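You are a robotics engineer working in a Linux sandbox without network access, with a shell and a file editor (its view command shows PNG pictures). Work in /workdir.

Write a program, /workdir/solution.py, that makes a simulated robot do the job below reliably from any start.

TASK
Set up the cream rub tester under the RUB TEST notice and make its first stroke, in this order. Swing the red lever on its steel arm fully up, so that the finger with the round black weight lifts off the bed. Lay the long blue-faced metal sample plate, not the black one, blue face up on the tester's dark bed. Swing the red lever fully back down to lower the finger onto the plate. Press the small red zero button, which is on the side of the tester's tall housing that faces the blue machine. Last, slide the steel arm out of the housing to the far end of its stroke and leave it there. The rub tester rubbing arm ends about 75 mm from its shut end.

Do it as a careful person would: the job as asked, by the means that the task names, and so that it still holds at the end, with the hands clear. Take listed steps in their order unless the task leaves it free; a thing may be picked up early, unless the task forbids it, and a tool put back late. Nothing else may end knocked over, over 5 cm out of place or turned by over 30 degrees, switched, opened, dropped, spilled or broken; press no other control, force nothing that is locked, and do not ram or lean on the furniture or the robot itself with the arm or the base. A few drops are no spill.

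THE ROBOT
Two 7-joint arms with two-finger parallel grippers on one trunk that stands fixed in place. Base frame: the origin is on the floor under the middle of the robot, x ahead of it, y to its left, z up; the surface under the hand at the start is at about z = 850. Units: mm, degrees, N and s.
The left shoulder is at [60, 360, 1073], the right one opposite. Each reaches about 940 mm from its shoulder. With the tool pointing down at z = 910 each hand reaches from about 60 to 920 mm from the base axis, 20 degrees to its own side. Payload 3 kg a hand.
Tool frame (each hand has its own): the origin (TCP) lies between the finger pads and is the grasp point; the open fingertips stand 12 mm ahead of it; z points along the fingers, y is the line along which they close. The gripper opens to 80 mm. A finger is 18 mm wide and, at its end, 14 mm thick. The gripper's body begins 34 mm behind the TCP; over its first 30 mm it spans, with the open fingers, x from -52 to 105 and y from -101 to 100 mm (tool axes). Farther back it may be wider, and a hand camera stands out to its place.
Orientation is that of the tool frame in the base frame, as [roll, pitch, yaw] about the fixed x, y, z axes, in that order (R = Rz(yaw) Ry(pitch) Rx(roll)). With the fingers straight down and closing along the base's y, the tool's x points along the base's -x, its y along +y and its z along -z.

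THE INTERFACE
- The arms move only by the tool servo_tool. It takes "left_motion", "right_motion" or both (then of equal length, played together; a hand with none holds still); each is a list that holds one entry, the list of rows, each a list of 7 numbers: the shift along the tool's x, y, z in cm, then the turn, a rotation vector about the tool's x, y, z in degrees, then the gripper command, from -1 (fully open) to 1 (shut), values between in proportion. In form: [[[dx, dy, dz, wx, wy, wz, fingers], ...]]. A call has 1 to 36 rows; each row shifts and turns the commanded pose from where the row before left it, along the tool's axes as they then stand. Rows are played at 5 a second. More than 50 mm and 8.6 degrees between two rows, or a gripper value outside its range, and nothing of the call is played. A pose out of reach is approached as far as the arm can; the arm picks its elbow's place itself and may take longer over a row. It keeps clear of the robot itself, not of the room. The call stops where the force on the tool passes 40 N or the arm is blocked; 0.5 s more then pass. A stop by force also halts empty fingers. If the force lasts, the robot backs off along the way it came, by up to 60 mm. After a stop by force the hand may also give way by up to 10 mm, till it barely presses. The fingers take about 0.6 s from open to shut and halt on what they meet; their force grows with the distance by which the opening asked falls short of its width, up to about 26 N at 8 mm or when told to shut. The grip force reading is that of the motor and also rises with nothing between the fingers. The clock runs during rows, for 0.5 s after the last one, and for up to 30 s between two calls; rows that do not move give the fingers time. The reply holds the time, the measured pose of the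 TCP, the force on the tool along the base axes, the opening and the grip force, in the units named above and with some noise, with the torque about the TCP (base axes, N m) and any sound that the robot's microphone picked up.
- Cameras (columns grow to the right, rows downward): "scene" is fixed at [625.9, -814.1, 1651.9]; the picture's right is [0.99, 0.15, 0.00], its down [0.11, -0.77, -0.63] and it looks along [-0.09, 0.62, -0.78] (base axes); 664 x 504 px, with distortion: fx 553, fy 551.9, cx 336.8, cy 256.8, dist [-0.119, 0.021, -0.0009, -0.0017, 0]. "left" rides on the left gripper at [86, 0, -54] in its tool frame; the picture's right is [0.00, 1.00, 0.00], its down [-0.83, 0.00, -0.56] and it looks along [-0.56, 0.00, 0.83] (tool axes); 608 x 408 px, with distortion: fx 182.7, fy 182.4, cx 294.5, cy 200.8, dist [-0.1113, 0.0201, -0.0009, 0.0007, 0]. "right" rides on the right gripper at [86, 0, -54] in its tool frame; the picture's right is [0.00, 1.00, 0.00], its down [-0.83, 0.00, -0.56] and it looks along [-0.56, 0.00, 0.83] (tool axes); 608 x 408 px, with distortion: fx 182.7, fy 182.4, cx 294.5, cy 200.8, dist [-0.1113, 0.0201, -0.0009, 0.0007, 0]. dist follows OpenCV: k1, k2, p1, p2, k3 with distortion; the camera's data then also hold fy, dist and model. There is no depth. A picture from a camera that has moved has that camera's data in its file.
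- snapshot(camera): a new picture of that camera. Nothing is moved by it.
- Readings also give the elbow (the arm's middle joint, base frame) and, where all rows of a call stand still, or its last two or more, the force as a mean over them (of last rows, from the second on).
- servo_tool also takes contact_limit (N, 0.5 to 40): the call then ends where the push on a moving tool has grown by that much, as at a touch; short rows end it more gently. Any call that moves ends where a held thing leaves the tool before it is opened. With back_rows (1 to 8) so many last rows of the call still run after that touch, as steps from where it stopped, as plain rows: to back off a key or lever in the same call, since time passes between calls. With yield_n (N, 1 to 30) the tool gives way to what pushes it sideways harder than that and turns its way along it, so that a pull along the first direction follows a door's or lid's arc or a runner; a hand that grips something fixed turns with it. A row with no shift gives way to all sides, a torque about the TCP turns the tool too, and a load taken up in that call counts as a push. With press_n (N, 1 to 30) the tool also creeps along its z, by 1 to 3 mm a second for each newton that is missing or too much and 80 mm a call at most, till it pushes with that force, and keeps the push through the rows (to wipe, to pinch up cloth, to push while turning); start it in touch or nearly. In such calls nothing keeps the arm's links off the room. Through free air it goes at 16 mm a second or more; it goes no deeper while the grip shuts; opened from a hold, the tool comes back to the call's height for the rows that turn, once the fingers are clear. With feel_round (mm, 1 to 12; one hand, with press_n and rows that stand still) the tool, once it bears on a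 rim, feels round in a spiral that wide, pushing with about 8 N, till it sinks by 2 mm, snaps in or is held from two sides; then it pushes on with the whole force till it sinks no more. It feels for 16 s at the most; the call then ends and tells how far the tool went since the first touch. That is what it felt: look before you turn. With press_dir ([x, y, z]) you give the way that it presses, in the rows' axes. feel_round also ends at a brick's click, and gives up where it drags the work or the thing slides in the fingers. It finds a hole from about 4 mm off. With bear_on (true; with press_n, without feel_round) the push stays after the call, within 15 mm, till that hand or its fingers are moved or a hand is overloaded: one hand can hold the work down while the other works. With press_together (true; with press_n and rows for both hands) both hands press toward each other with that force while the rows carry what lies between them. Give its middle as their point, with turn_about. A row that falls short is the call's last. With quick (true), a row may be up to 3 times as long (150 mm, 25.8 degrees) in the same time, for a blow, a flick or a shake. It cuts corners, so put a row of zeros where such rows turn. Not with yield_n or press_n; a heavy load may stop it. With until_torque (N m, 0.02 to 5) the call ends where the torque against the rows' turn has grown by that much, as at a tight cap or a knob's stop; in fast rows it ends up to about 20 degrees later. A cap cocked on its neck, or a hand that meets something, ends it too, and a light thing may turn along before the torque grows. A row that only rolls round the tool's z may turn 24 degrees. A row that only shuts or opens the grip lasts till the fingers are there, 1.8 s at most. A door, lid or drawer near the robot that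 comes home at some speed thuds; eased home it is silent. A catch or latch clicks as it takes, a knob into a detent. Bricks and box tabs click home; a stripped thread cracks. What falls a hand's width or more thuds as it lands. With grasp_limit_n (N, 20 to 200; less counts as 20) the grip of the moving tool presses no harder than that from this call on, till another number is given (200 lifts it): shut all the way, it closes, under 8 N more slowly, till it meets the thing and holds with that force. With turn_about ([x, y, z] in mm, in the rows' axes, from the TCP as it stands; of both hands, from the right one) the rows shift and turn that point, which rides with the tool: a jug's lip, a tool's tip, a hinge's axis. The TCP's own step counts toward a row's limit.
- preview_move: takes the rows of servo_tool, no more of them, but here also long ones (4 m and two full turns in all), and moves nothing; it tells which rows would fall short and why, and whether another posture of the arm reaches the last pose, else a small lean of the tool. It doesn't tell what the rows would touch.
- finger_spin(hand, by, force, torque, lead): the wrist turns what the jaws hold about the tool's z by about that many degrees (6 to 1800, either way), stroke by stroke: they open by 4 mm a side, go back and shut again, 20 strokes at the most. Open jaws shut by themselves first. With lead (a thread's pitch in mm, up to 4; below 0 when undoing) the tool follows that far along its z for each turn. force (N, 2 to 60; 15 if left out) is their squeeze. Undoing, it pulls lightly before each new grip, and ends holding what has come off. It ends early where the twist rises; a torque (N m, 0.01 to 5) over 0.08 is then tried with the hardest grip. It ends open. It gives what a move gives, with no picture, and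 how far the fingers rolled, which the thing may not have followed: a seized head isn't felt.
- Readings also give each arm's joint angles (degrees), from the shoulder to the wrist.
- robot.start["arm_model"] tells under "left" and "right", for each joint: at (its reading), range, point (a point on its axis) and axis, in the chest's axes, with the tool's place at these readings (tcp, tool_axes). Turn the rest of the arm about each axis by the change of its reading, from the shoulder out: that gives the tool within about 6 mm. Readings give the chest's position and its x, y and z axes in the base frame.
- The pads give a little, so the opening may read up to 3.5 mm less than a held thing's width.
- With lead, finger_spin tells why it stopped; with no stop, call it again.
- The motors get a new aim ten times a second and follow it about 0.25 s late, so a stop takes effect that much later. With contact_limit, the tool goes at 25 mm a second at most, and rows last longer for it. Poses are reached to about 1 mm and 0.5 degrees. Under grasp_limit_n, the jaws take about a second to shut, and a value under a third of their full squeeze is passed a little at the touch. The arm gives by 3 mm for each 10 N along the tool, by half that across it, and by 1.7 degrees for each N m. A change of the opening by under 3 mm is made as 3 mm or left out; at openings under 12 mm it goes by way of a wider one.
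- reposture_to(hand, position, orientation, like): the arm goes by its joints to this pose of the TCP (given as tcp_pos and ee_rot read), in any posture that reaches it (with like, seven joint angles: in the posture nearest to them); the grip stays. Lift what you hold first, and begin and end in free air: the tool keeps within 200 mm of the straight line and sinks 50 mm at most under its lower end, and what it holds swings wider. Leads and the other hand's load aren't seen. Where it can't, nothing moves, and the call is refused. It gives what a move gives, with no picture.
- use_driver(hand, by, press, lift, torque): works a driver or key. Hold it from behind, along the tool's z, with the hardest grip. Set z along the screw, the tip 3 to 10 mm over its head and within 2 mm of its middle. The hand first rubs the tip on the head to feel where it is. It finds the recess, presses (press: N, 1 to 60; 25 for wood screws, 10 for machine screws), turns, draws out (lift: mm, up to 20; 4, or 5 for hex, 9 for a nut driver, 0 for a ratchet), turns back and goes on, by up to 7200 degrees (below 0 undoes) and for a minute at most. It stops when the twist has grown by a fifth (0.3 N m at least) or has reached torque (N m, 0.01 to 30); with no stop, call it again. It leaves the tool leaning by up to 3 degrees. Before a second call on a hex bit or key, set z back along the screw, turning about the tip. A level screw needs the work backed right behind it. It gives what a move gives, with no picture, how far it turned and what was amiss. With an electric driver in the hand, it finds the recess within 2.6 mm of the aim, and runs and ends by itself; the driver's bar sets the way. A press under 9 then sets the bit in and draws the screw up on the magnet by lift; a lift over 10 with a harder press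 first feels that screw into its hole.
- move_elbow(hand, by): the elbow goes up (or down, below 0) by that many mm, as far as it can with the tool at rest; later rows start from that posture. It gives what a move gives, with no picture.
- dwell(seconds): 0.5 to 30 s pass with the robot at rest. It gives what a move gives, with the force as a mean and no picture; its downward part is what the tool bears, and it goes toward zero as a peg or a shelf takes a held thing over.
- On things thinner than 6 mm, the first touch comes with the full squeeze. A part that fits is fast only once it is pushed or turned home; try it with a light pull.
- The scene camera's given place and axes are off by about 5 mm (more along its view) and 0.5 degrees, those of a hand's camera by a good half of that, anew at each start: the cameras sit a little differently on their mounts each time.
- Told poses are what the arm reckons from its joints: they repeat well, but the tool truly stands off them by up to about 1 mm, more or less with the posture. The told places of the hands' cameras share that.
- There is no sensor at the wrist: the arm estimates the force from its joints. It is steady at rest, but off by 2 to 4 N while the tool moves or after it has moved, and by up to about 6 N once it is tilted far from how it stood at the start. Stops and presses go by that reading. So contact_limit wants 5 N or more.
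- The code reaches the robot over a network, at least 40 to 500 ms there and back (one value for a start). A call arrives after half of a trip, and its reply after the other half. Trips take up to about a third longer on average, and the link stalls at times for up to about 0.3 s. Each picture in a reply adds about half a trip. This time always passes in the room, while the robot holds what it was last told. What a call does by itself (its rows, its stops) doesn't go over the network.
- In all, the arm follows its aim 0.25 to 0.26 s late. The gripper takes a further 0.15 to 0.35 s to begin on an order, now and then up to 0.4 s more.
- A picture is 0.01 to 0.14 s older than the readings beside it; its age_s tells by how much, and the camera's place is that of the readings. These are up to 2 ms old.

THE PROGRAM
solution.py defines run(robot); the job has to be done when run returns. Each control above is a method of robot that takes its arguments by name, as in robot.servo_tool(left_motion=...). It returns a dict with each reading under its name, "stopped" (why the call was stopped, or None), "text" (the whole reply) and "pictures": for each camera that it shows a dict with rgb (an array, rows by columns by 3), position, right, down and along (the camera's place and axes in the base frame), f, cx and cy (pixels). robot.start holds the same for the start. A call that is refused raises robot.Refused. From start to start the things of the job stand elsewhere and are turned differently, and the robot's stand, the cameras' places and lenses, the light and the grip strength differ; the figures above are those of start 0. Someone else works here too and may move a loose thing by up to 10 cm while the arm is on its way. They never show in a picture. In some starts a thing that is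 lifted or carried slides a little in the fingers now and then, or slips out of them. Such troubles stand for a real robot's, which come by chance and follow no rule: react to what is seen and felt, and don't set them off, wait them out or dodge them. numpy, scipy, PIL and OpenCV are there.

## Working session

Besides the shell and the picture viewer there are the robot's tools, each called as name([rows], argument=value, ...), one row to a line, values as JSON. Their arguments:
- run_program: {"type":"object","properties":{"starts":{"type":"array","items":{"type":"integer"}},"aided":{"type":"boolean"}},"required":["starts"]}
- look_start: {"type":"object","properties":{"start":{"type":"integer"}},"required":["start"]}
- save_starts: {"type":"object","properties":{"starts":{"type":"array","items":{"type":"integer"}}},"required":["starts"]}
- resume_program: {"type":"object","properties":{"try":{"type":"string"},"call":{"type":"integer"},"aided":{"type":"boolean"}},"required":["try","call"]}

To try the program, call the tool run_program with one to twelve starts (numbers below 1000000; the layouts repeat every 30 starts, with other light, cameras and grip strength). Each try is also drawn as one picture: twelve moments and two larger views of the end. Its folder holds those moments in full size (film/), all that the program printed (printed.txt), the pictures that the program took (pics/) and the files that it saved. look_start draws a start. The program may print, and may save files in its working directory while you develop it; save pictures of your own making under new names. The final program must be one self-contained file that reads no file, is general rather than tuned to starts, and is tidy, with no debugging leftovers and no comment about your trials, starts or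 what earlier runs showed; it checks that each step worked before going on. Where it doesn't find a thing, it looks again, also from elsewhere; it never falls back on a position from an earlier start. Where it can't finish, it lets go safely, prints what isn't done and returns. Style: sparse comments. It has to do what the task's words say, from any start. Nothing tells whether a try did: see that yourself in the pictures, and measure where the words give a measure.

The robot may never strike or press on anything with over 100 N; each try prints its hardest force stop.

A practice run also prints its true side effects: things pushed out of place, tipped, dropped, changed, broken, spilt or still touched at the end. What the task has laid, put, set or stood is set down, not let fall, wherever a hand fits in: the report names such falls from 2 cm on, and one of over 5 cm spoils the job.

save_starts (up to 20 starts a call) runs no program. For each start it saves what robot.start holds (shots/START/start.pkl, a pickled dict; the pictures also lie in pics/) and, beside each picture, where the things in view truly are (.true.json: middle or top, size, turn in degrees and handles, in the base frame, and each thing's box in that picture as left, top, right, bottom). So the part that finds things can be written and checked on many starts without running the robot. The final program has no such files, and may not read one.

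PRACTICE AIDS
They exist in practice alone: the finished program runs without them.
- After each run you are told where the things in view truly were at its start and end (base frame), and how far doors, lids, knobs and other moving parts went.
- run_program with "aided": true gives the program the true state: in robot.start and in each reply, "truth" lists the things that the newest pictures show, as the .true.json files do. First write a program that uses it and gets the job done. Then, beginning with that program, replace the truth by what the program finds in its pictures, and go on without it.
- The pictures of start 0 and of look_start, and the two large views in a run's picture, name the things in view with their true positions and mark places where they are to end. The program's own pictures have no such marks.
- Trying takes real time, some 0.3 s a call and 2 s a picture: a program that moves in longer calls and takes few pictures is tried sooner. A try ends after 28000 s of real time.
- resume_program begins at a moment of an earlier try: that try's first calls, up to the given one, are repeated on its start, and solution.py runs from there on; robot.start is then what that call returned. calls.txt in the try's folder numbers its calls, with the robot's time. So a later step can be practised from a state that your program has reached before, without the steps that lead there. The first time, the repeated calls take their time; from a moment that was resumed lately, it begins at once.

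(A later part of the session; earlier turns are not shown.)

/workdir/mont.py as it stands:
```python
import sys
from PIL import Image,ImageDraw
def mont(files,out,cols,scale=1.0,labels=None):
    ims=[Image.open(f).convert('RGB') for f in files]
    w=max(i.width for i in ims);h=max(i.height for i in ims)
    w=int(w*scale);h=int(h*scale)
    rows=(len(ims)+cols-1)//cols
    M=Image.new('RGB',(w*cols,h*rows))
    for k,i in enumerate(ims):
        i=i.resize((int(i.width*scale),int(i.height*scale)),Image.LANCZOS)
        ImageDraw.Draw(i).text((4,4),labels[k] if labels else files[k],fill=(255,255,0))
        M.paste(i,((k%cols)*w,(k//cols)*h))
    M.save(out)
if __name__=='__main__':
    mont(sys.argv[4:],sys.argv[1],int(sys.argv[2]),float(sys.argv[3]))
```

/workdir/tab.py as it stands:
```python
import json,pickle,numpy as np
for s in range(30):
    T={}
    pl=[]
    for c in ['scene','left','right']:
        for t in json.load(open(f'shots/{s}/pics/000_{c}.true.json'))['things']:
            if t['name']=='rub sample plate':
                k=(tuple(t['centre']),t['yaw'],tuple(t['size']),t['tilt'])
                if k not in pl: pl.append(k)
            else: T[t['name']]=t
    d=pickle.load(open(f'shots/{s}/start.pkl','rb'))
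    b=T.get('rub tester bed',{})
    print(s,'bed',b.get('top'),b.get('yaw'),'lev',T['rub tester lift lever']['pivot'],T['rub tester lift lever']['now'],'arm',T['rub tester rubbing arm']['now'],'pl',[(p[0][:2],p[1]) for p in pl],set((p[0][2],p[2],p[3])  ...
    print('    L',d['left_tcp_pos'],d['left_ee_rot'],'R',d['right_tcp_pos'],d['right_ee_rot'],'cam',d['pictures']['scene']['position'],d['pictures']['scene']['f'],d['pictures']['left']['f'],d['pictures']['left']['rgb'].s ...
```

View /workdir/pics/c1.png

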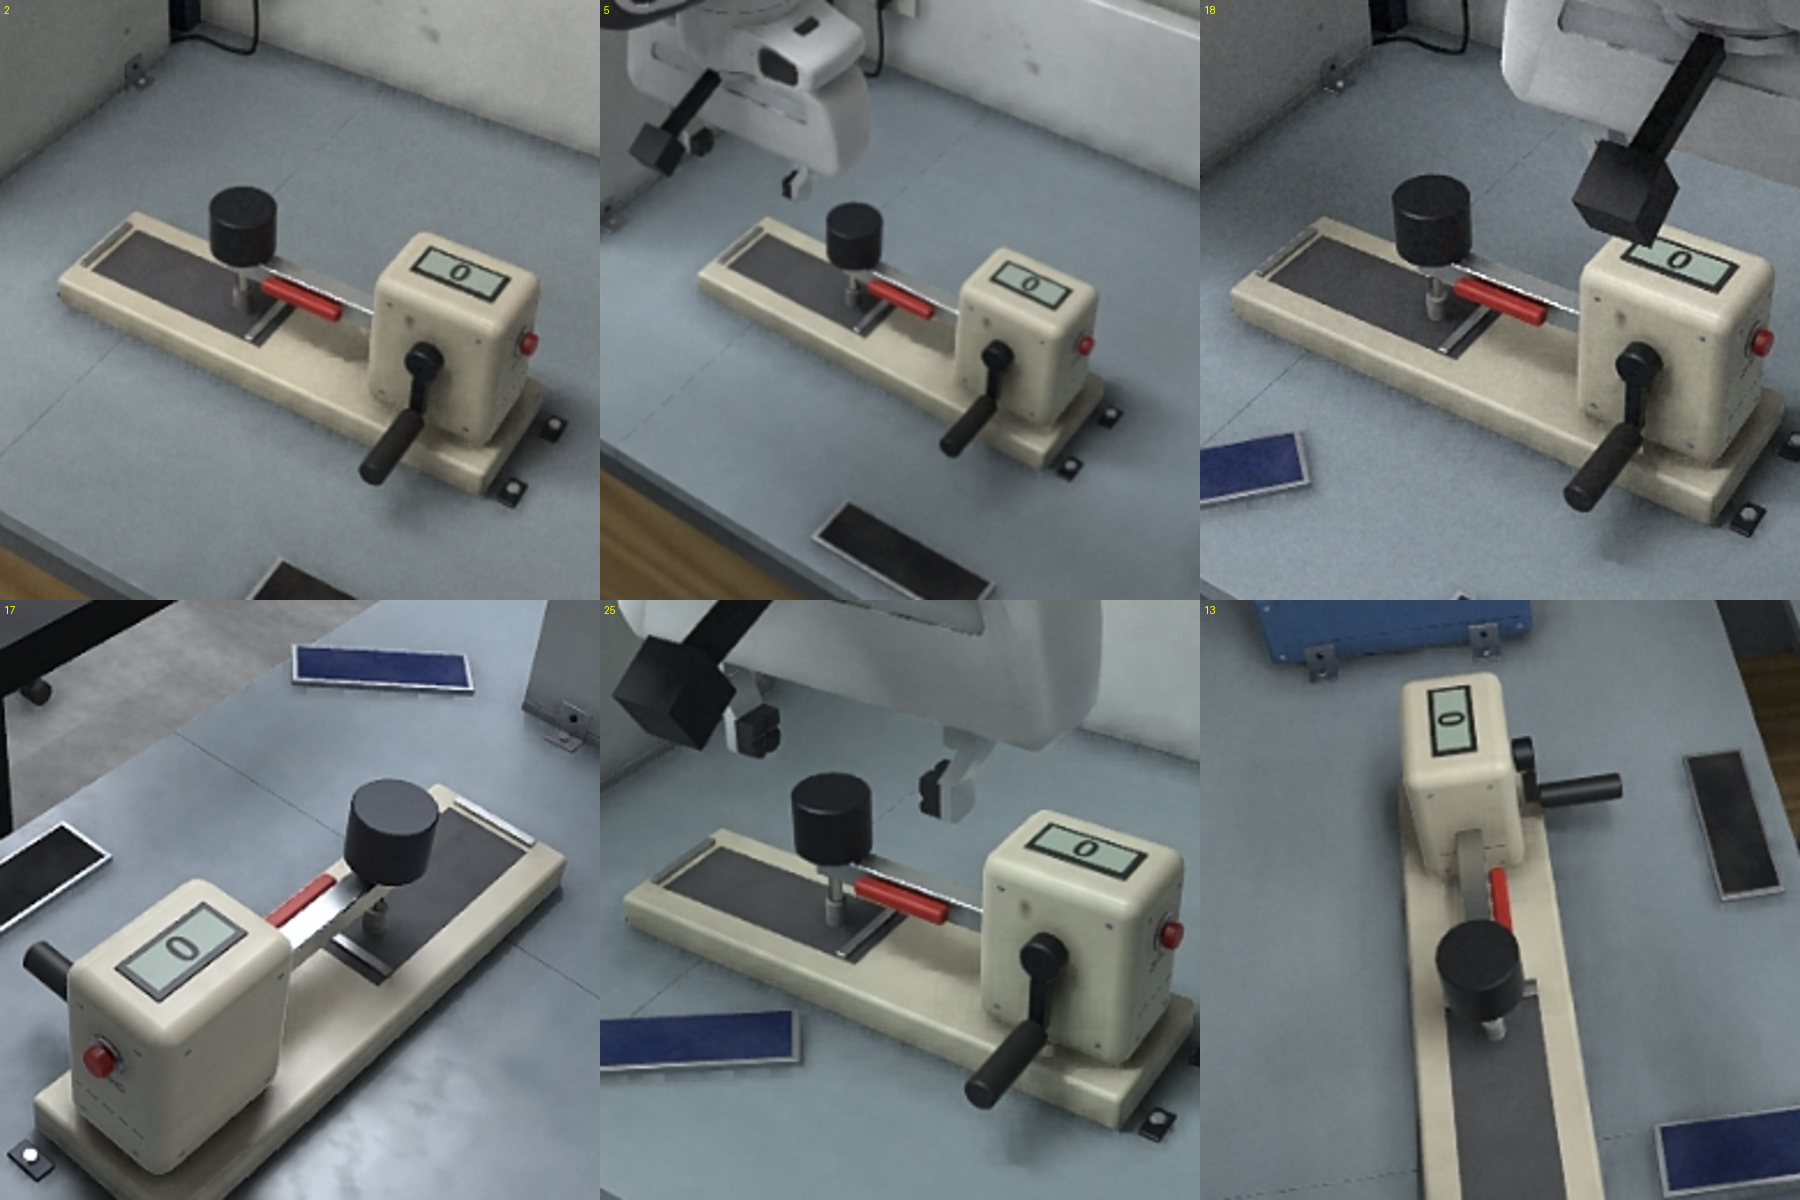

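View /workdir/pics/m3.png

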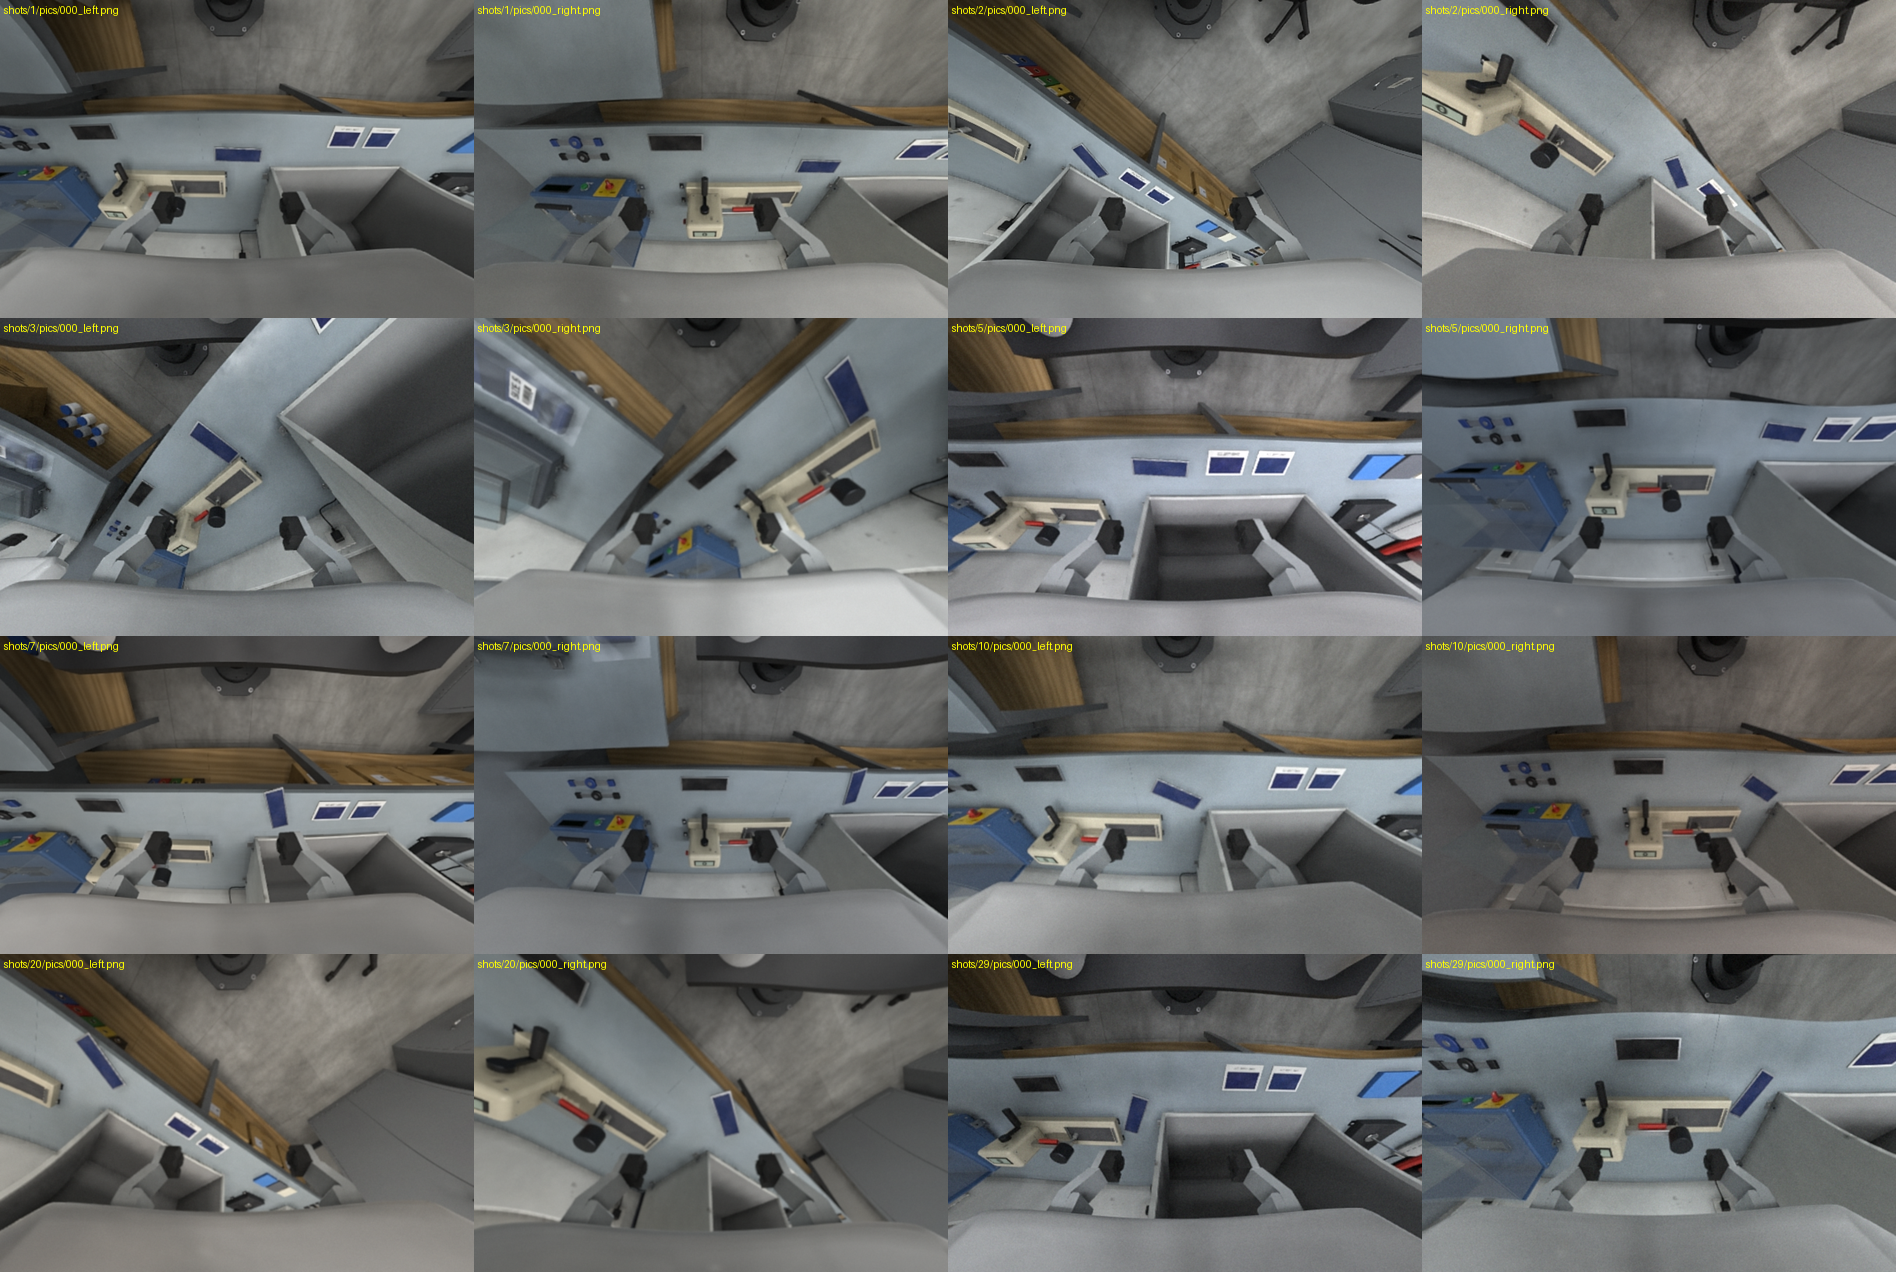

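```bash
cd /workdir; cat > geo.py <<'E'
import json,pickle,numpy as np,cv2
from PIL import Image,ImageDraw
def load(s):
    return pickle.load(open(f'shots/{s}/start.pkl','rb'))
def things(s):
    out=[]
    for c in ['scene','left','right']:
        out+=json.load(open(f'shots/{s}/pics/000_{c}.true.json'))['things']
    return out
def tframe(s):
    b=[t for t in things(s) if t['name']=='rub tester bed'][0]
    return np.array([b['top'][0],b['top'][1],np.radians(b['yaw']+90)])
def tobase(T,P):
    P=np.asarray(P,float);c,s=np.cos(T[2]),np.sin(T[2])
    return np.stack([T[0]+c*P[...,0]-s*P[...,1],T[1]+s*P[...,0]+c*P[...,1],P[...,2]],-1)
def toT(T,P):
    P=np.asarray(P,float);c,s=np.cos(T[2]),np.sin(T[2]);x=P[...,0]-T[0];y=P[...,1]-T[1]
    return np.stack([c*x+s*y,-s*x+c*y,P[...,2]],-1)
def proj(cam,P):
    d=np.asarray(P,float)-np.asarray(cam['position'])
    z=d@np.asarray(cam['along']);z=np.where(z>1,z,np.nan);x=d@np.asarray(cam['right'])/z;y=d@np.asarray(cam['down'])/z
    k1,k2,p1,p2,k3=cam['dist'];r=x*x+y*y;g=1+k1*r+k2*r*r+k3*r**3
    return np.stack([cam['f']*(x*g+2*p1*x*y+p2*(r+2*x*x))+cam['cx'],cam['fy']*(y*g+p1*(r+2*y*y)+2*p2*x*y)+cam['cy']],-1)
def ray(cam,uv):
    uv=np.asarray(uv,float).reshape(-1,1,2)
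    K=np.array([[cam['f'],0,cam['cx']],[0,cam['fy'],cam['cy']],[0,0,1]])
    n=cv2.undistortPointsIter(uv,K,np.asarray(cam['dist'],float),None,None,(3,100,1e-9)).reshape(-1,2)
    return n[:,:1]*np.asarray(cam['right'])+n[:,1:]*np.asarray(cam['down'])+np.asarray(cam['along'])
def loadpic(p):
    c=json.load(open(p[:-4]+'.json'));c['rgb']=np.array(Image.open(p).convert('RGB'));return c
def rect(cam,T,axis,val,a,b,sc,step=20,grid=True):
    A=np.arange(a[0],a[1],1/sc*np.sign(a[1]-a[0]));B=np.arange(b[0],b[1],1/sc*np.sign(b[1]-b[0]))
    AA,BB=np.meshgrid(A,B);V=np.full_like(AA,val)
    P={'z':np.stack([BB,AA,V],-1),'x':np.stack([V,AA,BB],-1),'y':np.stack([AA,V,BB],-1)}[axis]
    uv=np.nan_to_num(proj(cam,tobase(T,P)),nan=-10).astype(np.float32)
    im=Image.fromarray(cv2.remap(cam['rgb'],uv[...,0],uv[...,1],cv2.INTER_CUBIC))
    d=ImageDraw.Draw(im,'RGBA')
    for v in range(-2000,2000,step):
        if min(a)<=v<=max(a):
            x=abs(v-a[0])*sc
            d.line([(x,0),(x,im.height if grid else 8)],fill=(255,255,0,70));d.text((x+1,0),str(v),fill=(255,255,0))
        if min(b)<=v<=max(b):
            y=abs(v-b[0])*sc
            d.line([(0,y),(im.width if grid else 8,y)],fill=(255,255,0,70));d.text((0,y),str(v),fill=(255,255,0))
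    return im
def stack(ims,out,cols=1):
    w=max(i.width for i in ims);h=max(i.height for i in ims);rows=(len(ims)+cols-1)//cols
    M=Image.new('RGB',(w*cols,h*rows))
    for k,i in enumerate(ims):M.paste(i,(k%cols*w,k//cols*h))
    M.save(out)
E
python3 -c "
from geo import *
ims=[]
ims.append(rect(load(29)['pictures']['scene'],tframe(29),'z',850,(800,-900),(400,-400),0.8,100))
ims.append(rect(load(29)['pictures']['right'],tframe(29),'z',850,(800,-900),(400,-400),0.8,100))
stack(ims,'pics/r1.png')
for s in range(30):
    T=tframe(s);pl=set((tuple(np.round(toT(T,t['centre']))[:2]),(t['yaw']-np.degrees(T[2]))%180) for t in things(s) if t['name']=='rub sample plate')
    print(s,[(int(a[0]),int(a[1]),int(b)) for a,b in sorted(pl,key=lambda p:-p[0][1])],'R',np.round(toT(T,[60,-360,0])[:2]),'L',np.round(toT(T,[60,360,0])[:2]), 'Ltcp',np.round(toT(T,load(s)['left_tcp_pos'])))
"
```

```text
0 [(-212, 301, 135), (-220, -239, 90)] R [-585. -250.] L [-585.  470.] Ltcp [ -58.   91. 1169.]
1 [(-130, 144, 88), (-220, -340, 90)] R [-735. -250.] L [-735.  470.] Ltcp [-310.  114. 1192.]
2 [(-158, 323, 68)] R [-648. -103.] L [-1158.   407.] Ltcp [-554.  396. 1226.]
3 [(-144, 78, 5), (-220, -298, 90)] R [-907. -136.] L [-398.  373.] Ltcp [-169.  164. 1212.]
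4 [(-196, 318, 4), (-220, -292, 90)] R [-635. -200.] L [-635.  520.] Ltcp [-209.  154. 1202.]
5 [(-185, 313, 86), (-220, -271, 90)] R [-585.   50.] L [-585.  770.] Ltcp [-313.  363. 1148.]
6 [(-166, 182, 140), (-220, -337, 90)] R [-585. -250.] L [-585.  470.] Ltcp [ -94.  100. 1166.]
7 [(-209, 317, 19), (-220, -256, 90)] R [-685. -150.] L [-685.  570.] Ltcp [-412.  164. 1126.]
8 [(-200, 326, 124), (-220, -106, 90)] R [-585. -250.] L [-585.  470.] Ltcp [ -97.   98. 1130.]
9 [(-109, 200, 130), (-220, -280, 90)] R [-685. -250.] L [-685.  470.] Ltcp [-263.  168. 1226.]
10 [(-139, 157, 62), (-220, -275, 90)] R [-735. -200.] L [-735.  520.] Ltcp [-310.  156. 1159.]
11 [(-194, 193, 172), (-220, -251, 90)] R [-685. -250.] L [-685.  470.] Ltcp [-164.  163. 1230.]
12 [(-113, 149, 35), (-220, -237, 90)] R [-635. -100.] L [-635.  620.] Ltcp [-215.  189. 1226.]
13 [(-181, 52, 177), (-220, -239, 90)] R [-635. -200.] L [-635.  520.] Ltcp [-212.  122. 1131.]
14 [(-172, 379, 9), (-220, -81, 90)] R [-685. -250.] L [-685.  470.] Ltcp [-192.  193. 1233.]
15 [(-192, 324, 76), (-220, -220, 90)] R [-685. -250.] L [-685.  470.] Ltcp [-411.  145. 1135.]
16 [(-209, 180, 121), (-220, -199, 90)] R [-635. -200.] L [-635.  520.] Ltcp [-360.  133. 1148.]
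17 [(-198, 215, 41), (-220, -201, 90)] R [-685. -250.] L [-685.  470.] Ltcp [-260.   95. 1150.]
18 [(-210, 4, 137), (-220, -287, 90)] R [-585. -250.] L [-585.  470.] Ltcp [ -28.  152. 1166.]
19 [(-204, 333, 96), (-220, -95, 90)] R [-585. -250.] L [-585.  470.] Ltcp [ -77.   82. 1158.]
20 [(-225, 192, 63)] R [-548. -103.] L [-1057.   407.] Ltcp [-495.  446. 1178.]
21 [(-182, 350, 152), (-220, -96, 90)] R [-685. -250.] L [-685.  470.] Ltcp [-340.  179. 1129.]
22 [(-48, 183, 16), (-220, -285, 90)] R [-635. -200.] L [-635.  520.] Ltcp [-170.  162. 1165.]
23 [(-143, 62, 7), (-220, -272, 90)] R [-685. -250.] L [-685.  470.] Ltcp [-213.   95. 1148.]
24 [(-130, 139, 44), (-220, -189, 90)] R [-685. -200.] L [-685.  520.] Ltcp [-185.  158. 1232.]
25 [(-142, -30, 127), (-220, -327, 90)] R [-685. -250.] L [-685.  470.] Ltcp [-169.  141. 1169.]
26 [(-159, 136, 139), (-220, -266, 90)] R [-635. -250.] L [-635.  470.] Ltcp [-109.  145. 1235.]
27 [(-233, 329, 95), (-220, -82, 90)] R [-685. -150.] L [-685.  570.] Ltcp [-260.  190. 1168.]
28 [(-187, 302, 63), (-220, -313, 90)] R [-585. -250.] L [-585.  470.] Ltcp [-161.  139. 1185.]
29 [(-65, 168, 158), (-190, -140, 90)] R [-535.    0.] L [-535.  720.] Ltcp [-263.  308. 1184.]
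```

View /workdir/pics/r1.png

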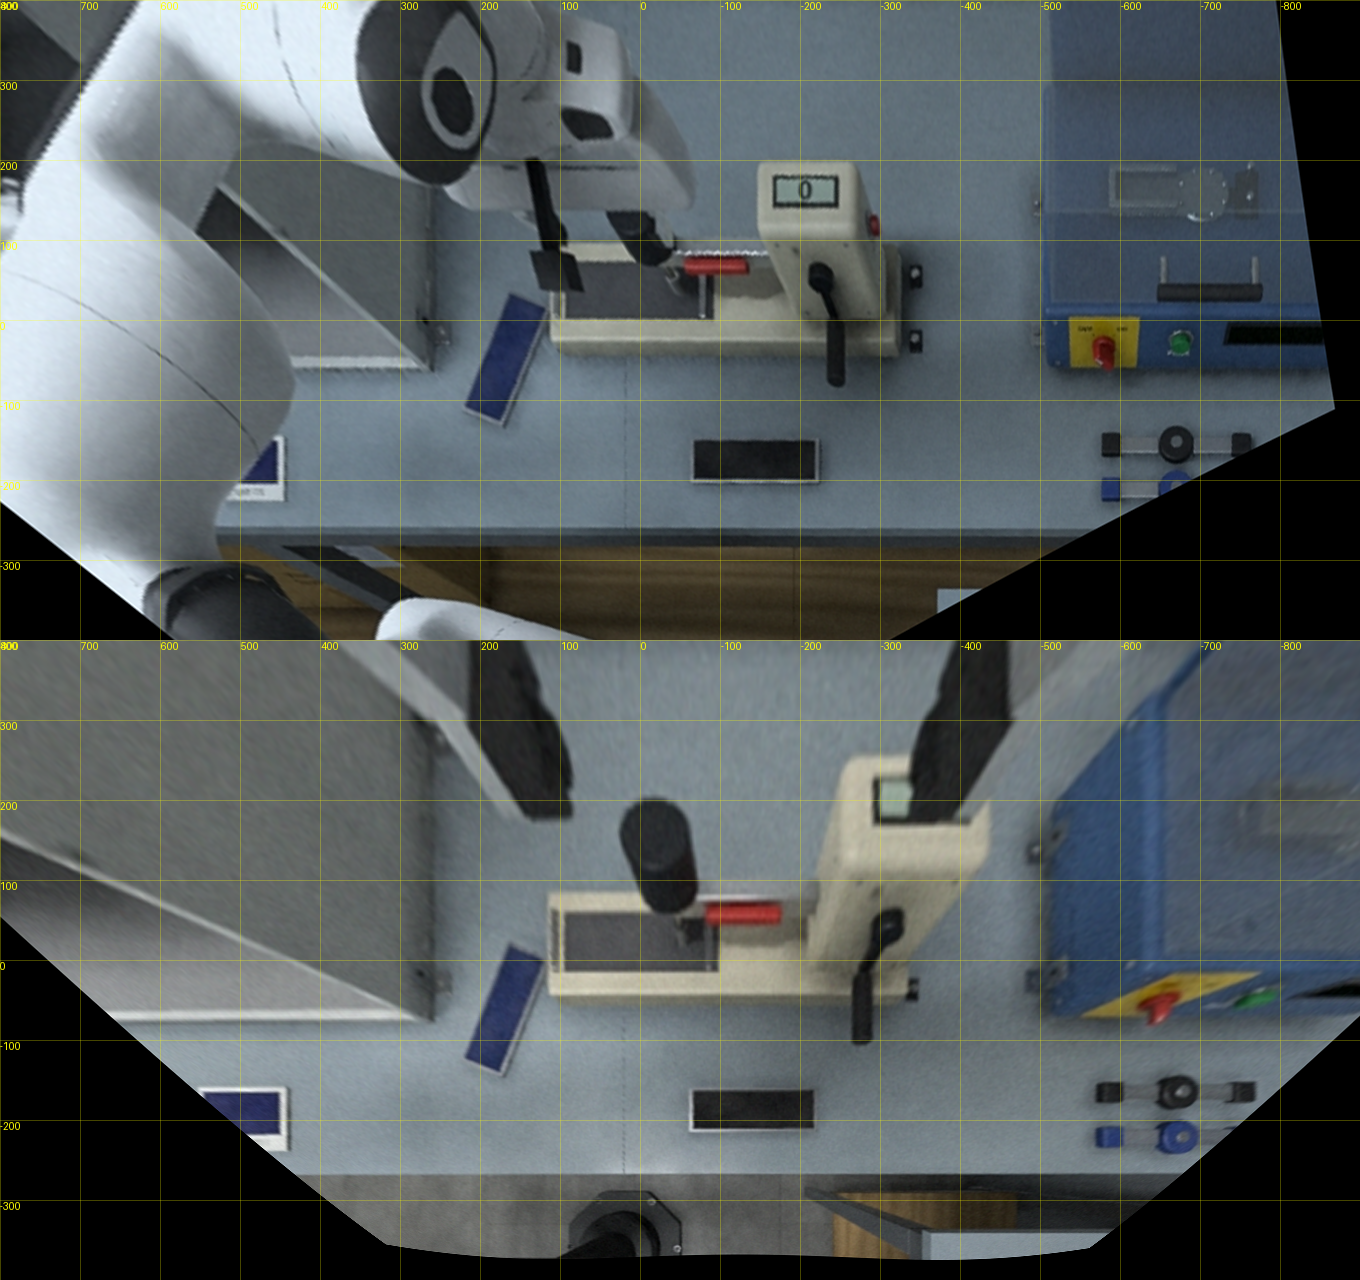

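```bash
cd /workdir; python3 -c "
from geo import *
ims=[]
for s in [22,27,20]:
    ims.append(rect(load(s)['pictures']['scene'],tframe(s),'y',260,(-300,400),(1550,820),0.7,50))
stack(ims,'pics/r1.png',3)
ims=[]
ims.append(rect(load(25)['pictures']['scene'],tframe(25),'x',0,(130,-350),(1030,840),3,20))
ims.append(rect(load(25)['pictures']['scene'],tframe(25),'x',-40,(130,-350),(1030,840),3,20))
stack(ims,'pics/r2.png',1)
"
```

```text
(no output)
```

View /workdir/pics/r1.png

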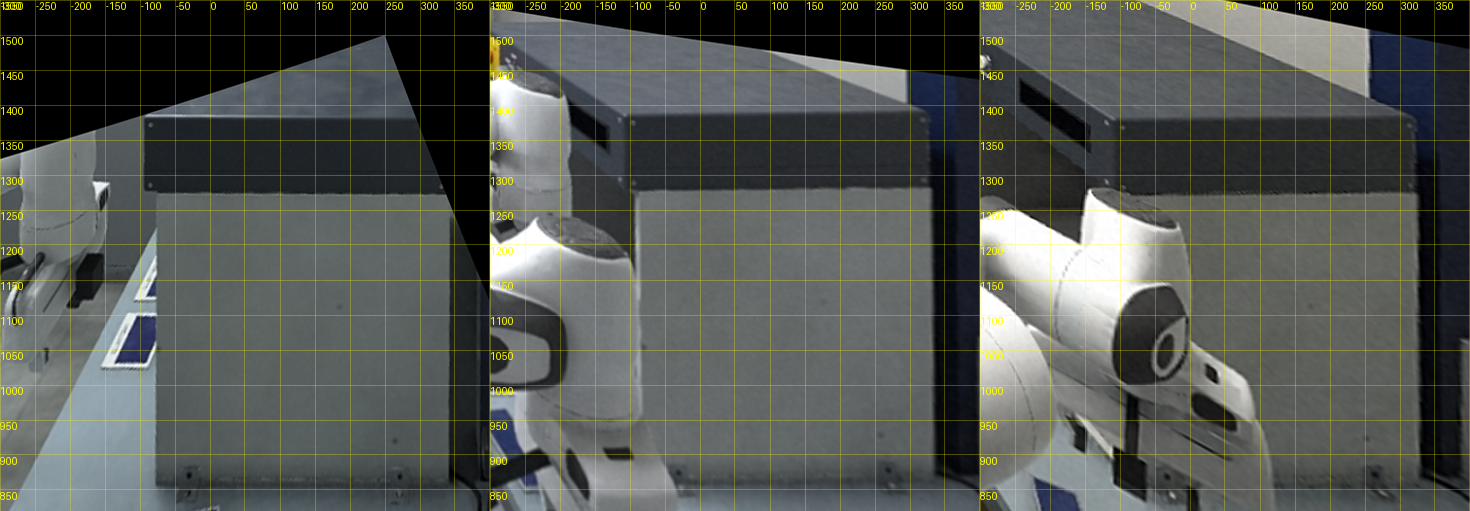

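View /workdir/pics/r2.png

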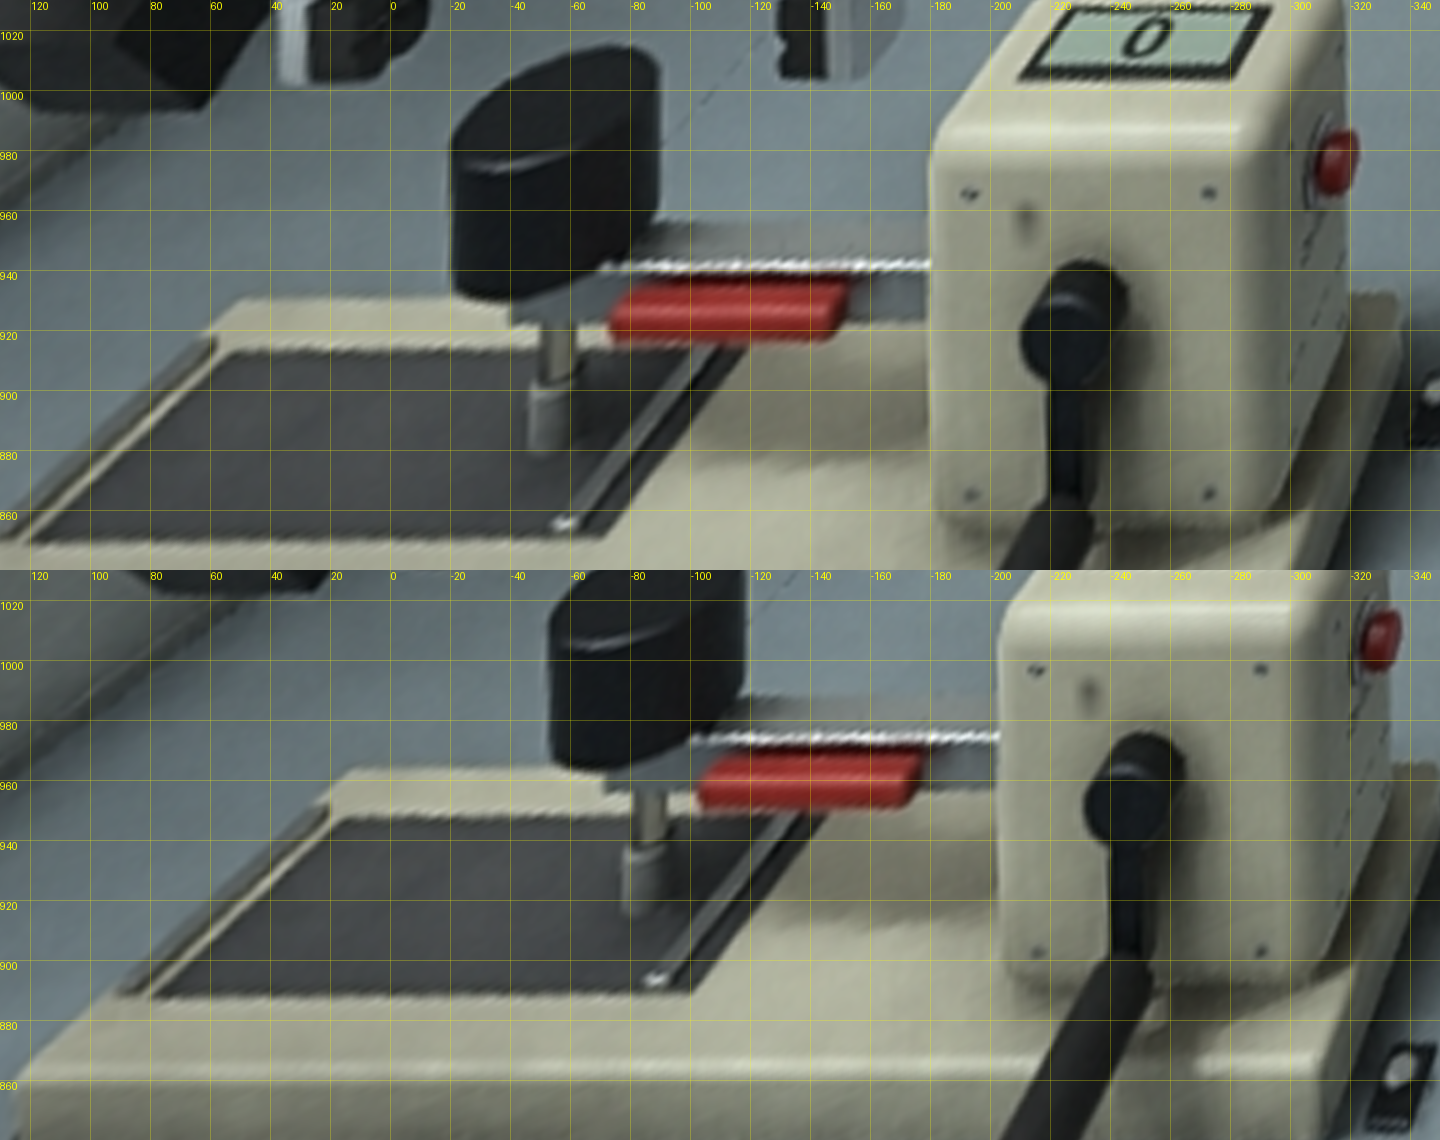

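```bash
cd /workdir
cat > lib0.py <<'E'
import numpy as np, cv2, pickle
from scipy.spatial.transform import Rotation as Rot
def rot(axis, deg):
    return Rot.from_rotvec(np.radians(deg)*np.eye(3)['xyz'.index(axis)]).as_matrix()
DOWN=np.diag([-1.,1.,-1.])
class X:
    def __init__(s,robot):
        s.r=robot;s.last=robot.start;s.g={h:1-2*robot.start[h+'_finger_gap']/80 for h in('left','right')};s.n=0;s.log=[]
        s.g={h:float(np.clip(v,-1,1)) for h,v in s.g.items()}
        b=[t for t in s.truth() if t['name']=='rub tester bed']
        if b:
            b=b[0];s.o=np.array([b['top'][0],b['top'][1],0.]);s.R=rot('z',b['yaw']+90)
    def truth(s):
        t=s.last.get('truth') or []
        return t['things'] if isinstance(t,dict) else t
    def pose(s,h):
        return np.array(s.last[h+'_tcp_pos']),Rot.from_euler('xyz',s.last[h+'_ee_rot'],degrees=True).as_matrix()
    def tpose(s,h):
        p,R=s.pose(h);return s.R.T@(p-s.o),s.R.T@R
    def rows(s,h,way,g,mm,deg):
        p,R=s.pose(h);rows=[]
        for q,Q in way:
            q=s.o+s.R@np.array(q,float);Q=s.R@Q
            w=Rot.from_matrix(R.T@Q).as_rotvec()
            n=int(max(1,np.ceil(np.linalg.norm(q-p)/mm),np.ceil(np.degrees(np.linalg.norm(w))/deg)))
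            d=(q-p)/n;dR=Rot.from_rotvec(w/n).as_matrix()
            for i in range(n):
                rows.append([*(R.T@d/10),*np.degrees(w/n),g]);R=R@dR
            p=q
        return [[float(v) for v in r] for r in rows]
    def go(s,h,*way,g=None,mm=30,deg=7,**kw):
        if g is not None:s.g[h]=g
        rows=s.rows(h,way,s.g[h],mm,deg)
        for i in range(0,len(rows),36):
            s.last=s.r.servo_tool(**{h+'_motion':[rows[i:i+36]]},**kw)
            if s.last['stopped']:break
        s.show(h,way[-1]);return s.last
    def grip(s,h,gap,n=4,**kw):
        s.g[h]=1-gap/40
        s.last=s.r.servo_tool(**{h+'_motion':[[[0,0,0,0,0,0,s.g[h]]]*n]},**kw);s.show(h)
    def show(s,h,goal=None):
        p,R=s.tpose(h);L=s.last
        e='' if goal is None else f"err {np.round(p-goal[0],1)} {np.degrees(Rot.from_matrix(R.T@goal[1]).magnitude()):.1f}"
        print(f"t{L['time_s']} {h[0]} {np.round(p,1)} {e} F{np.round(s.R.T@L[h+'_force'],1)} gap {L[h+'_finger_gap']} gf {L[h+'_gripper_force']} q{np.round(L[h+'_joint angles']).astype(int)} stop={L['stopped']} pics={list(L.get('pictures',{}))}")
        ex=[l for l in L['text'].split('\n') if not l.startswith(('left_','right_','time_s','chest'))]
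        if ex:print('    ',ex)
    def snap(s,c,name):
        r=s.r.snapshot(camera=c)
        pickle.dump({'pic':r['pictures'][c],'read':{k:v for k,v in r.items() if k!='pictures'},'o':s.o,'R':s.R},open(name+'.pkl','wb'))
        return r
    def state(s):
        print('   TRUTH',[(t['name'][-12:],t.get('now',None) if 'now' in t else (np.round(s.R.T@(np.array(t['centre'])-s.o)).tolist(),t['yaw'],t['tilt'])) for t in s.truth() if 'rub' in t['name'] and 'bed' not in t['name']])
E
cat > e1.py <<'E'
def run(robot):
    x=X(robot);print(type(robot.start['truth']),list(robot.start))
    x.go('left',((-330,420,1170),DOWN))
    x.go('right',((-100,-150,1150),DOWN));x.snap('right','a')
    x.go('right',((-30,-100,1060),DOWN));x.snap('right','b')
    x.go('right',((0,30,1040),rot('z',-90)@DOWN));x.snap('right','c')
    x.go('right',((0,40,960),rot('z',-90)@DOWN));x.snap('right','d')
    x.go('right',((-100,0,1040),rot('z',-30)@DOWN))
    x.go('right',((-100,-90,960),rot('z',-20)@rot('y',-50)@DOWN),g=1);x.snap('right','e');x.snap('scene','e2')
    x.go('right',((-100,-60,920),rot('z',-20)@rot('y',-50)@DOWN),g=-1);x.snap('right','f')
    x.state()
    print(robot.preview_move(right_motion=[[[0,0,50,0,0,0,1]]]))
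E
cat lib0.py e1.py > solution.py
```

```text
(no output)
```

run_program(starts=[0], aided=true)

```text
start 0: the program ran to its end; ended at 20 s after 16 calls; force stops 0; side effects: none; picture: runs/004_start0/film.png
truly, at the start (base frame, mm): rub tester lift lever middle [627.0, -238.0, 936.0], turned to -0.0 degrees (shut 0.0, open 50.0); rub sample plate middle [433.0, 191.0, 853.0], turned 135.0 degrees; rub tester bed top [645.0, -110.0, 880.0], turned -90.0 degrees; rub tester zero button middle [645.0, -428.0, 970.0], slid to -0.0 (shut 0.0, open 4.0); rub tester rubbing arm middle [645.0, -285.0, 935.0], slid to 0.0 (shut 0.0, open 85.0); rub tester weighted finger middle [645.0, -170.0, 966.0], slid to -0.0 (shut 0.0, open 20.0); rub tester crank middle [570.0, -365.0, 923.0], turned to 0.0 degrees (shut 0.0, open 360.0); hinge cycler power switch middle [553.0, -680.0, 905.0], turned to 0.0 degrees (shut 0.0, open 90.0); hinge cycler guard middle [665.0, -790.0, 1036.0], turned to -0.0 degrees (shut 0.0, open 85.0); rub sample plate middle [425.0, -349.0, 853.0], turned -90.0 degrees; hinge cycler flex button middle [557.0, -770.0, 912.0], slid to -0.0 (shut 0.0, open 4.0); knee hinge with black pads middle [475.0, -735.0, 856.0], turned -90.0 degrees; knee hinge with blue pads middle [420.0, -735.0, 856.0], turned -90.0 degrees
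truly, at the end (base frame, mm): rub tester lift lever middle [627.0, -238.0, 936.0], turned to -0.0 degrees (shut 0.0, open 50.0); rub sample plate middle [433.0, 191.0, 853.0], turned 135.0 degrees; rub tester bed top [645.0, -110.0, 880.0], turned -90.0 degrees; rub tester zero button middle [645.0, -428.0, 970.0], slid to -0.0 (shut 0.0, open 4.0); rub tester rubbing arm middle [645.0, -285.0, 935.0], slid to 0.0 (shut 0.0, open 85.0); rub tester weighted finger middle [645.0, -170.0, 966.0], slid to -0.0 (shut 0.0, open 20.0); rub tester crank middle [570.0, -365.0, 923.0], turned to 0.0 degrees (shut 0.0, open 360.0); rub sample plate middle [425.0, -349.0, 853.0], turned -90.0 degrees; shade card middle [445.0, 390.0, 852.0], turned -90.0 degrees; shade card middle [445.0, 530.0, 852.0], turned -90.0 degrees
truly, parts that move: rub tester lift lever turns from 0 (shut) to 50 (open) degrees: -0 at the start, -0 to -0 on the way, -0 at the end; rub tester zero button slides from 0 (shut) to 4 (open) mm: -0 at the start, -0 to -0 on the way, -0 at the end; rub tester rubbing arm slides from 0 (shut) to 85 (open) mm: 0 at the start, 0 to 0 on the way, 0 at the end; rub tester weighted finger slides from 0 (shut) to 20 (open) mm: -0 at the start, -0 to -0 on the way, -0 at the end; rub tester crank turns from 0 (shut) to 360 (open) degrees: 0 at the start, 0 to 0 on the way, 0 at the end; hinge cycler power switch turns from 0 (shut) to 90 (open) degrees: 0 at the start, 0 to 0 on the way, 0 at the end; hinge cycler guard turns from 0 (shut) to 85 (open) degrees: -0 at the start, -0 to -0 on the way, -0 at the end; hinge cycler flex button slides from 0 (shut) to 4 (open) mm: -0 at the start, -0 to -0 on the way, -0 at the end
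t the tool's z of: [120.0, -330.0]"]
t19.6 r [-100.4  -59.9  919.9] err [-0.4  0.1 -0.1] 0.2 F[-0.6 -1.1  1.5] gap 80.0 gf 0.1 q[-71 -48  98 150 -26  -9  90] stop=None pics=[]
     ["right joints allow a turn about the tool's z of: [120.0, -340.0]"]
   TRUTH [('r lift lever', -0.0), ('sample plate', ([-212.0, 301.0, 853.0], 135.0, 0)), (' zero button', -0.0), (' rubbing arm', 0.0), ('ghted finger', -0.0), ('tester crank', 0.0), ('sample plate', ([-220.0, -239.0, 853.0], -90.0, 0))]
{'stopped': None, 'text': 'right hand would fall short: row 1 (row 1: joint 1, 2 at its end (1 is at the shoulder); short by 37.0 mm and 0.0 degrees; no clear posture reaches the last pose from here)', 'right hand would fall short': 'row 1 (row 1: joint 1, 2 at its end (1 is at the shoulder); short by 37.0 mm and 0.0 degrees; no clear posture reaches the last pose from here)', 'truth': [{'name': 'rub tester lift lever', 'centre': [627.0, -238.0, 936.0], 'handles': [[627.0, -258.0, 936.0]], 'moves': 'turns', 'axis': [-1.0, 0.0, 0.0], 'pivot': [627.0, -208.0, 936.0], 'now': -0.0, 'shut_open': [0.0, 50.0]}, {'name': 'rub sample plate', 'centre': [433.0, 191.0, 853.0], 'size': [160.0, 55.0, 7.0], 'yaw': 135.0, 'tilt': 0, 'foot_top_z': [850.0, 857.0]}, {'name': 'rub tester bed', 'top': [645.0, -110.0, 880.0], 'size': [170.0, 90.0], 'yaw': -90.0}, {'name': 'rub tester zero button', 'centre': [645.0, -428.0, 970.0], 'handles': [[645.0, -432.0, 970.0]], 'moves': 'slides', 'axis': [0.0, 1.0, 0.0], 'now': -0.0, 'shut_open': [0.0, 4.0]}, {'name': 'rub tester rubbing arm', 'centre': [645.0, -285.0, 935.0], 'moves': 'slides', 'axis': [0.0, 1.0, 0.0], 'now': 0.0, 'shut_open': [0.0, 85.0]}, {'name': 'rub tester weighted finger', 'centre': [645.0, -170.0, 966.0], 'moves': 'slides', 'axis': [0.0, 0.0, 1.0], 'now':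 -0.0, 'shut_open': [0.0, 20.0]}, {'name': 'rub tester crank', 'centre': [570.0, -365.0, 923.0], 'handles': [[551.0, -365.0, 905.0]], 'moves': 'turns', 'axis': [-1.0, 0.0, 0.0], 'pivot': [603.0, -365.0, 960.0], 'now': 0.0, 'shut_open': [0.0, 360.0]}, {'name': 'rub sample plate', 'centre': [425.0, -349.0, 853.0], 'size': [160.0, 55.0, 7.0], 'yaw': -90.0, 'tilt': 0, 'foot_top_z': [850.0, 857.0]}, {'name': 'shade card', 'centre': [445.0, 390.0, 852.0], 'size': [110.0, 80.0, 4.0], 'yaw': -90.0, 'tilt': 0, 'foot_top_z': [850.0, 854.0]}, {'name': 'shade card', 'centre': [445.0, 530.0, 852.0], 'size': [110.0, 80.0, 4.0], 'yaw': -90.0, 'tilt': 0, 'foot_top_z': [850.0, 854.0]}], 'pictures': {}}
```

```bash
cd /workdir; ls runs/004_start0 runs/004_start0/pics; cut -c1-260 runs/004_start0/printed.txt | head -24; cd runs/004_start0; python3 ../../mont.py ../../pics/m.png 3 1.0 pics/*right.png
```

```text
runs/004_start0:
a.pkl
b.pkl
c.pkl
calls.txt
d.pkl
e.pkl
e2.pkl
f.pkl
film
film.png
pics
printed.txt
solution.py

runs/004_start0/pics:
000_left.json
000_left.png
000_right.json
000_right.png
000_scene.json
000_scene.png
004_right.json
004_right.png
006_right.json
006_right.png
008_right.json
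008_right.png
011_right.json
011_right.png
015_right.json
015_right.png
016_scene.json
016_scene.png
018_right.json
018_right.png
<class 'list'> ['stopped', 'text', 'time_s', 'left_tcp_pos', 'left_ee_rot', 'left_force', 'left_moment', 'left_finger_gap', 'left_gripper_force', 'left_joint angles', 'left_elbow', 'right_tcp_pos', 'right_ee_rot', 'right_force', 'right_moment', 'right_finger_g
t3.6 l [-329.9  419.3 1169.9] err [ 0.1 -0.7 -0.1] 0.1 F[-2.2 -2.2  0.1] gap 80.0 gf 0.0 q[ 19 -56  -5 150  -4  87  16] stop=None pics=[]
     ["left joints allow a turn about the tool's z of: [290.0, -170.0]"]
t6.2 r [ -99.8 -149.  1150.3] err [0.2 1.  0.3] 0.1 F[ 0.6 -0.1 -0.1] gap 80.0 gf 0.0 q[ -8 -12  18 120   4  72   9] stop=None pics=[]
     ["right joints allow a turn about the tool's z of: [110.0, -220.0]"]
t7.8 r [ -30.3  -99.8 1060.4] err [-0.3  0.2  0.4] 0.0 F[ 0.4  0.1 -0.9] gap 80.0 gf 0.0 q[ -6   6  21 114  -2  61  17] stop=None pics=[]
     ["right joints allow a turn about the tool's z of: [100.0, -220.0]"]
t11.1 r [1.0000e-01 3.0100e+01 1.0391e+03] err [ 0.1  0.1 -0.9] 0.2 F[-0.3  0.2  0.2] gap 80.0 gf 0.1 q[ 11  20  16  98  -6  63 119] stop=None pics=[]
     ["right joints allow a turn about the tool's z of: [0.0, -350.0]"]
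t12.5 r [-1.000e-01  3.950e+01  9.604e+02] err [-0.1 -0.5  0.4] 0.1 F[ 0.1 -0.4  1. ] gap 80.0 gf 0.1 q[ 19  25   8 102  -4  54 119] stop=None pics=[]
     ["right joints allow a turn about the tool's z of: [0.0, -350.0]"]
t15.0 r [-9.9900e+01  1.0000e-01  1.0397e+03] err [ 0.1  0.1 -0.3] 0.3 F[ 2.   0.9 -1.4] gap 80.0 gf 0.1 q[ 13   2  15 122   0  57  57] stop=None pics=[]
     ["right joints allow a turn about the tool's z of: [60.0, -260.0]"]
t18.4 r [-100.5  -90.6  960.2] err [-0.5 -0.6  0.2] 0.3 F[ 0.3 -0.1  1.4] gap 0.0 gf 20.2 q[-66 -43  88 153 -29  -7  86] stop=None pics=[]
     ["right joints allow a turn about the tool's z of: [120.0, -330.0]"]
t19.6 r [-100.4  -59.9  919.9] err [-0.4  0.1 -0.1] 0.2 F[-0.6 -1.1  1.5] gap 80.0 gf 0.1 q[-71 -48  98 150 -26  -9  90] stop=None pics=[]
     ["right joints allow a turn about the tool's z of: [120.0, -340.0]"]
   TRUTH [('r lift lever', -0.0), ('sample plate', ([-212.0, 301.0, 853.0], 135.0, 0)), (' zero button', -0.0), (' rubbing arm', 0.0), ('ghted finger', -0.0), ('tester crank', 0.0), ('sample plate', ([-220.0, -239.0, 853.0], -90.0, 0))]
{'stopped': None, 'text': 'right hand would fall short: row 1 (row 1: joint 1, 2 at its end (1 is at the shoulder); short by 37.0 mm and 0.0 degrees; no clear posture reaches the last pose from here)', 'right hand would fall short': 'row 1 (row 1: joint 1, 2 a
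```

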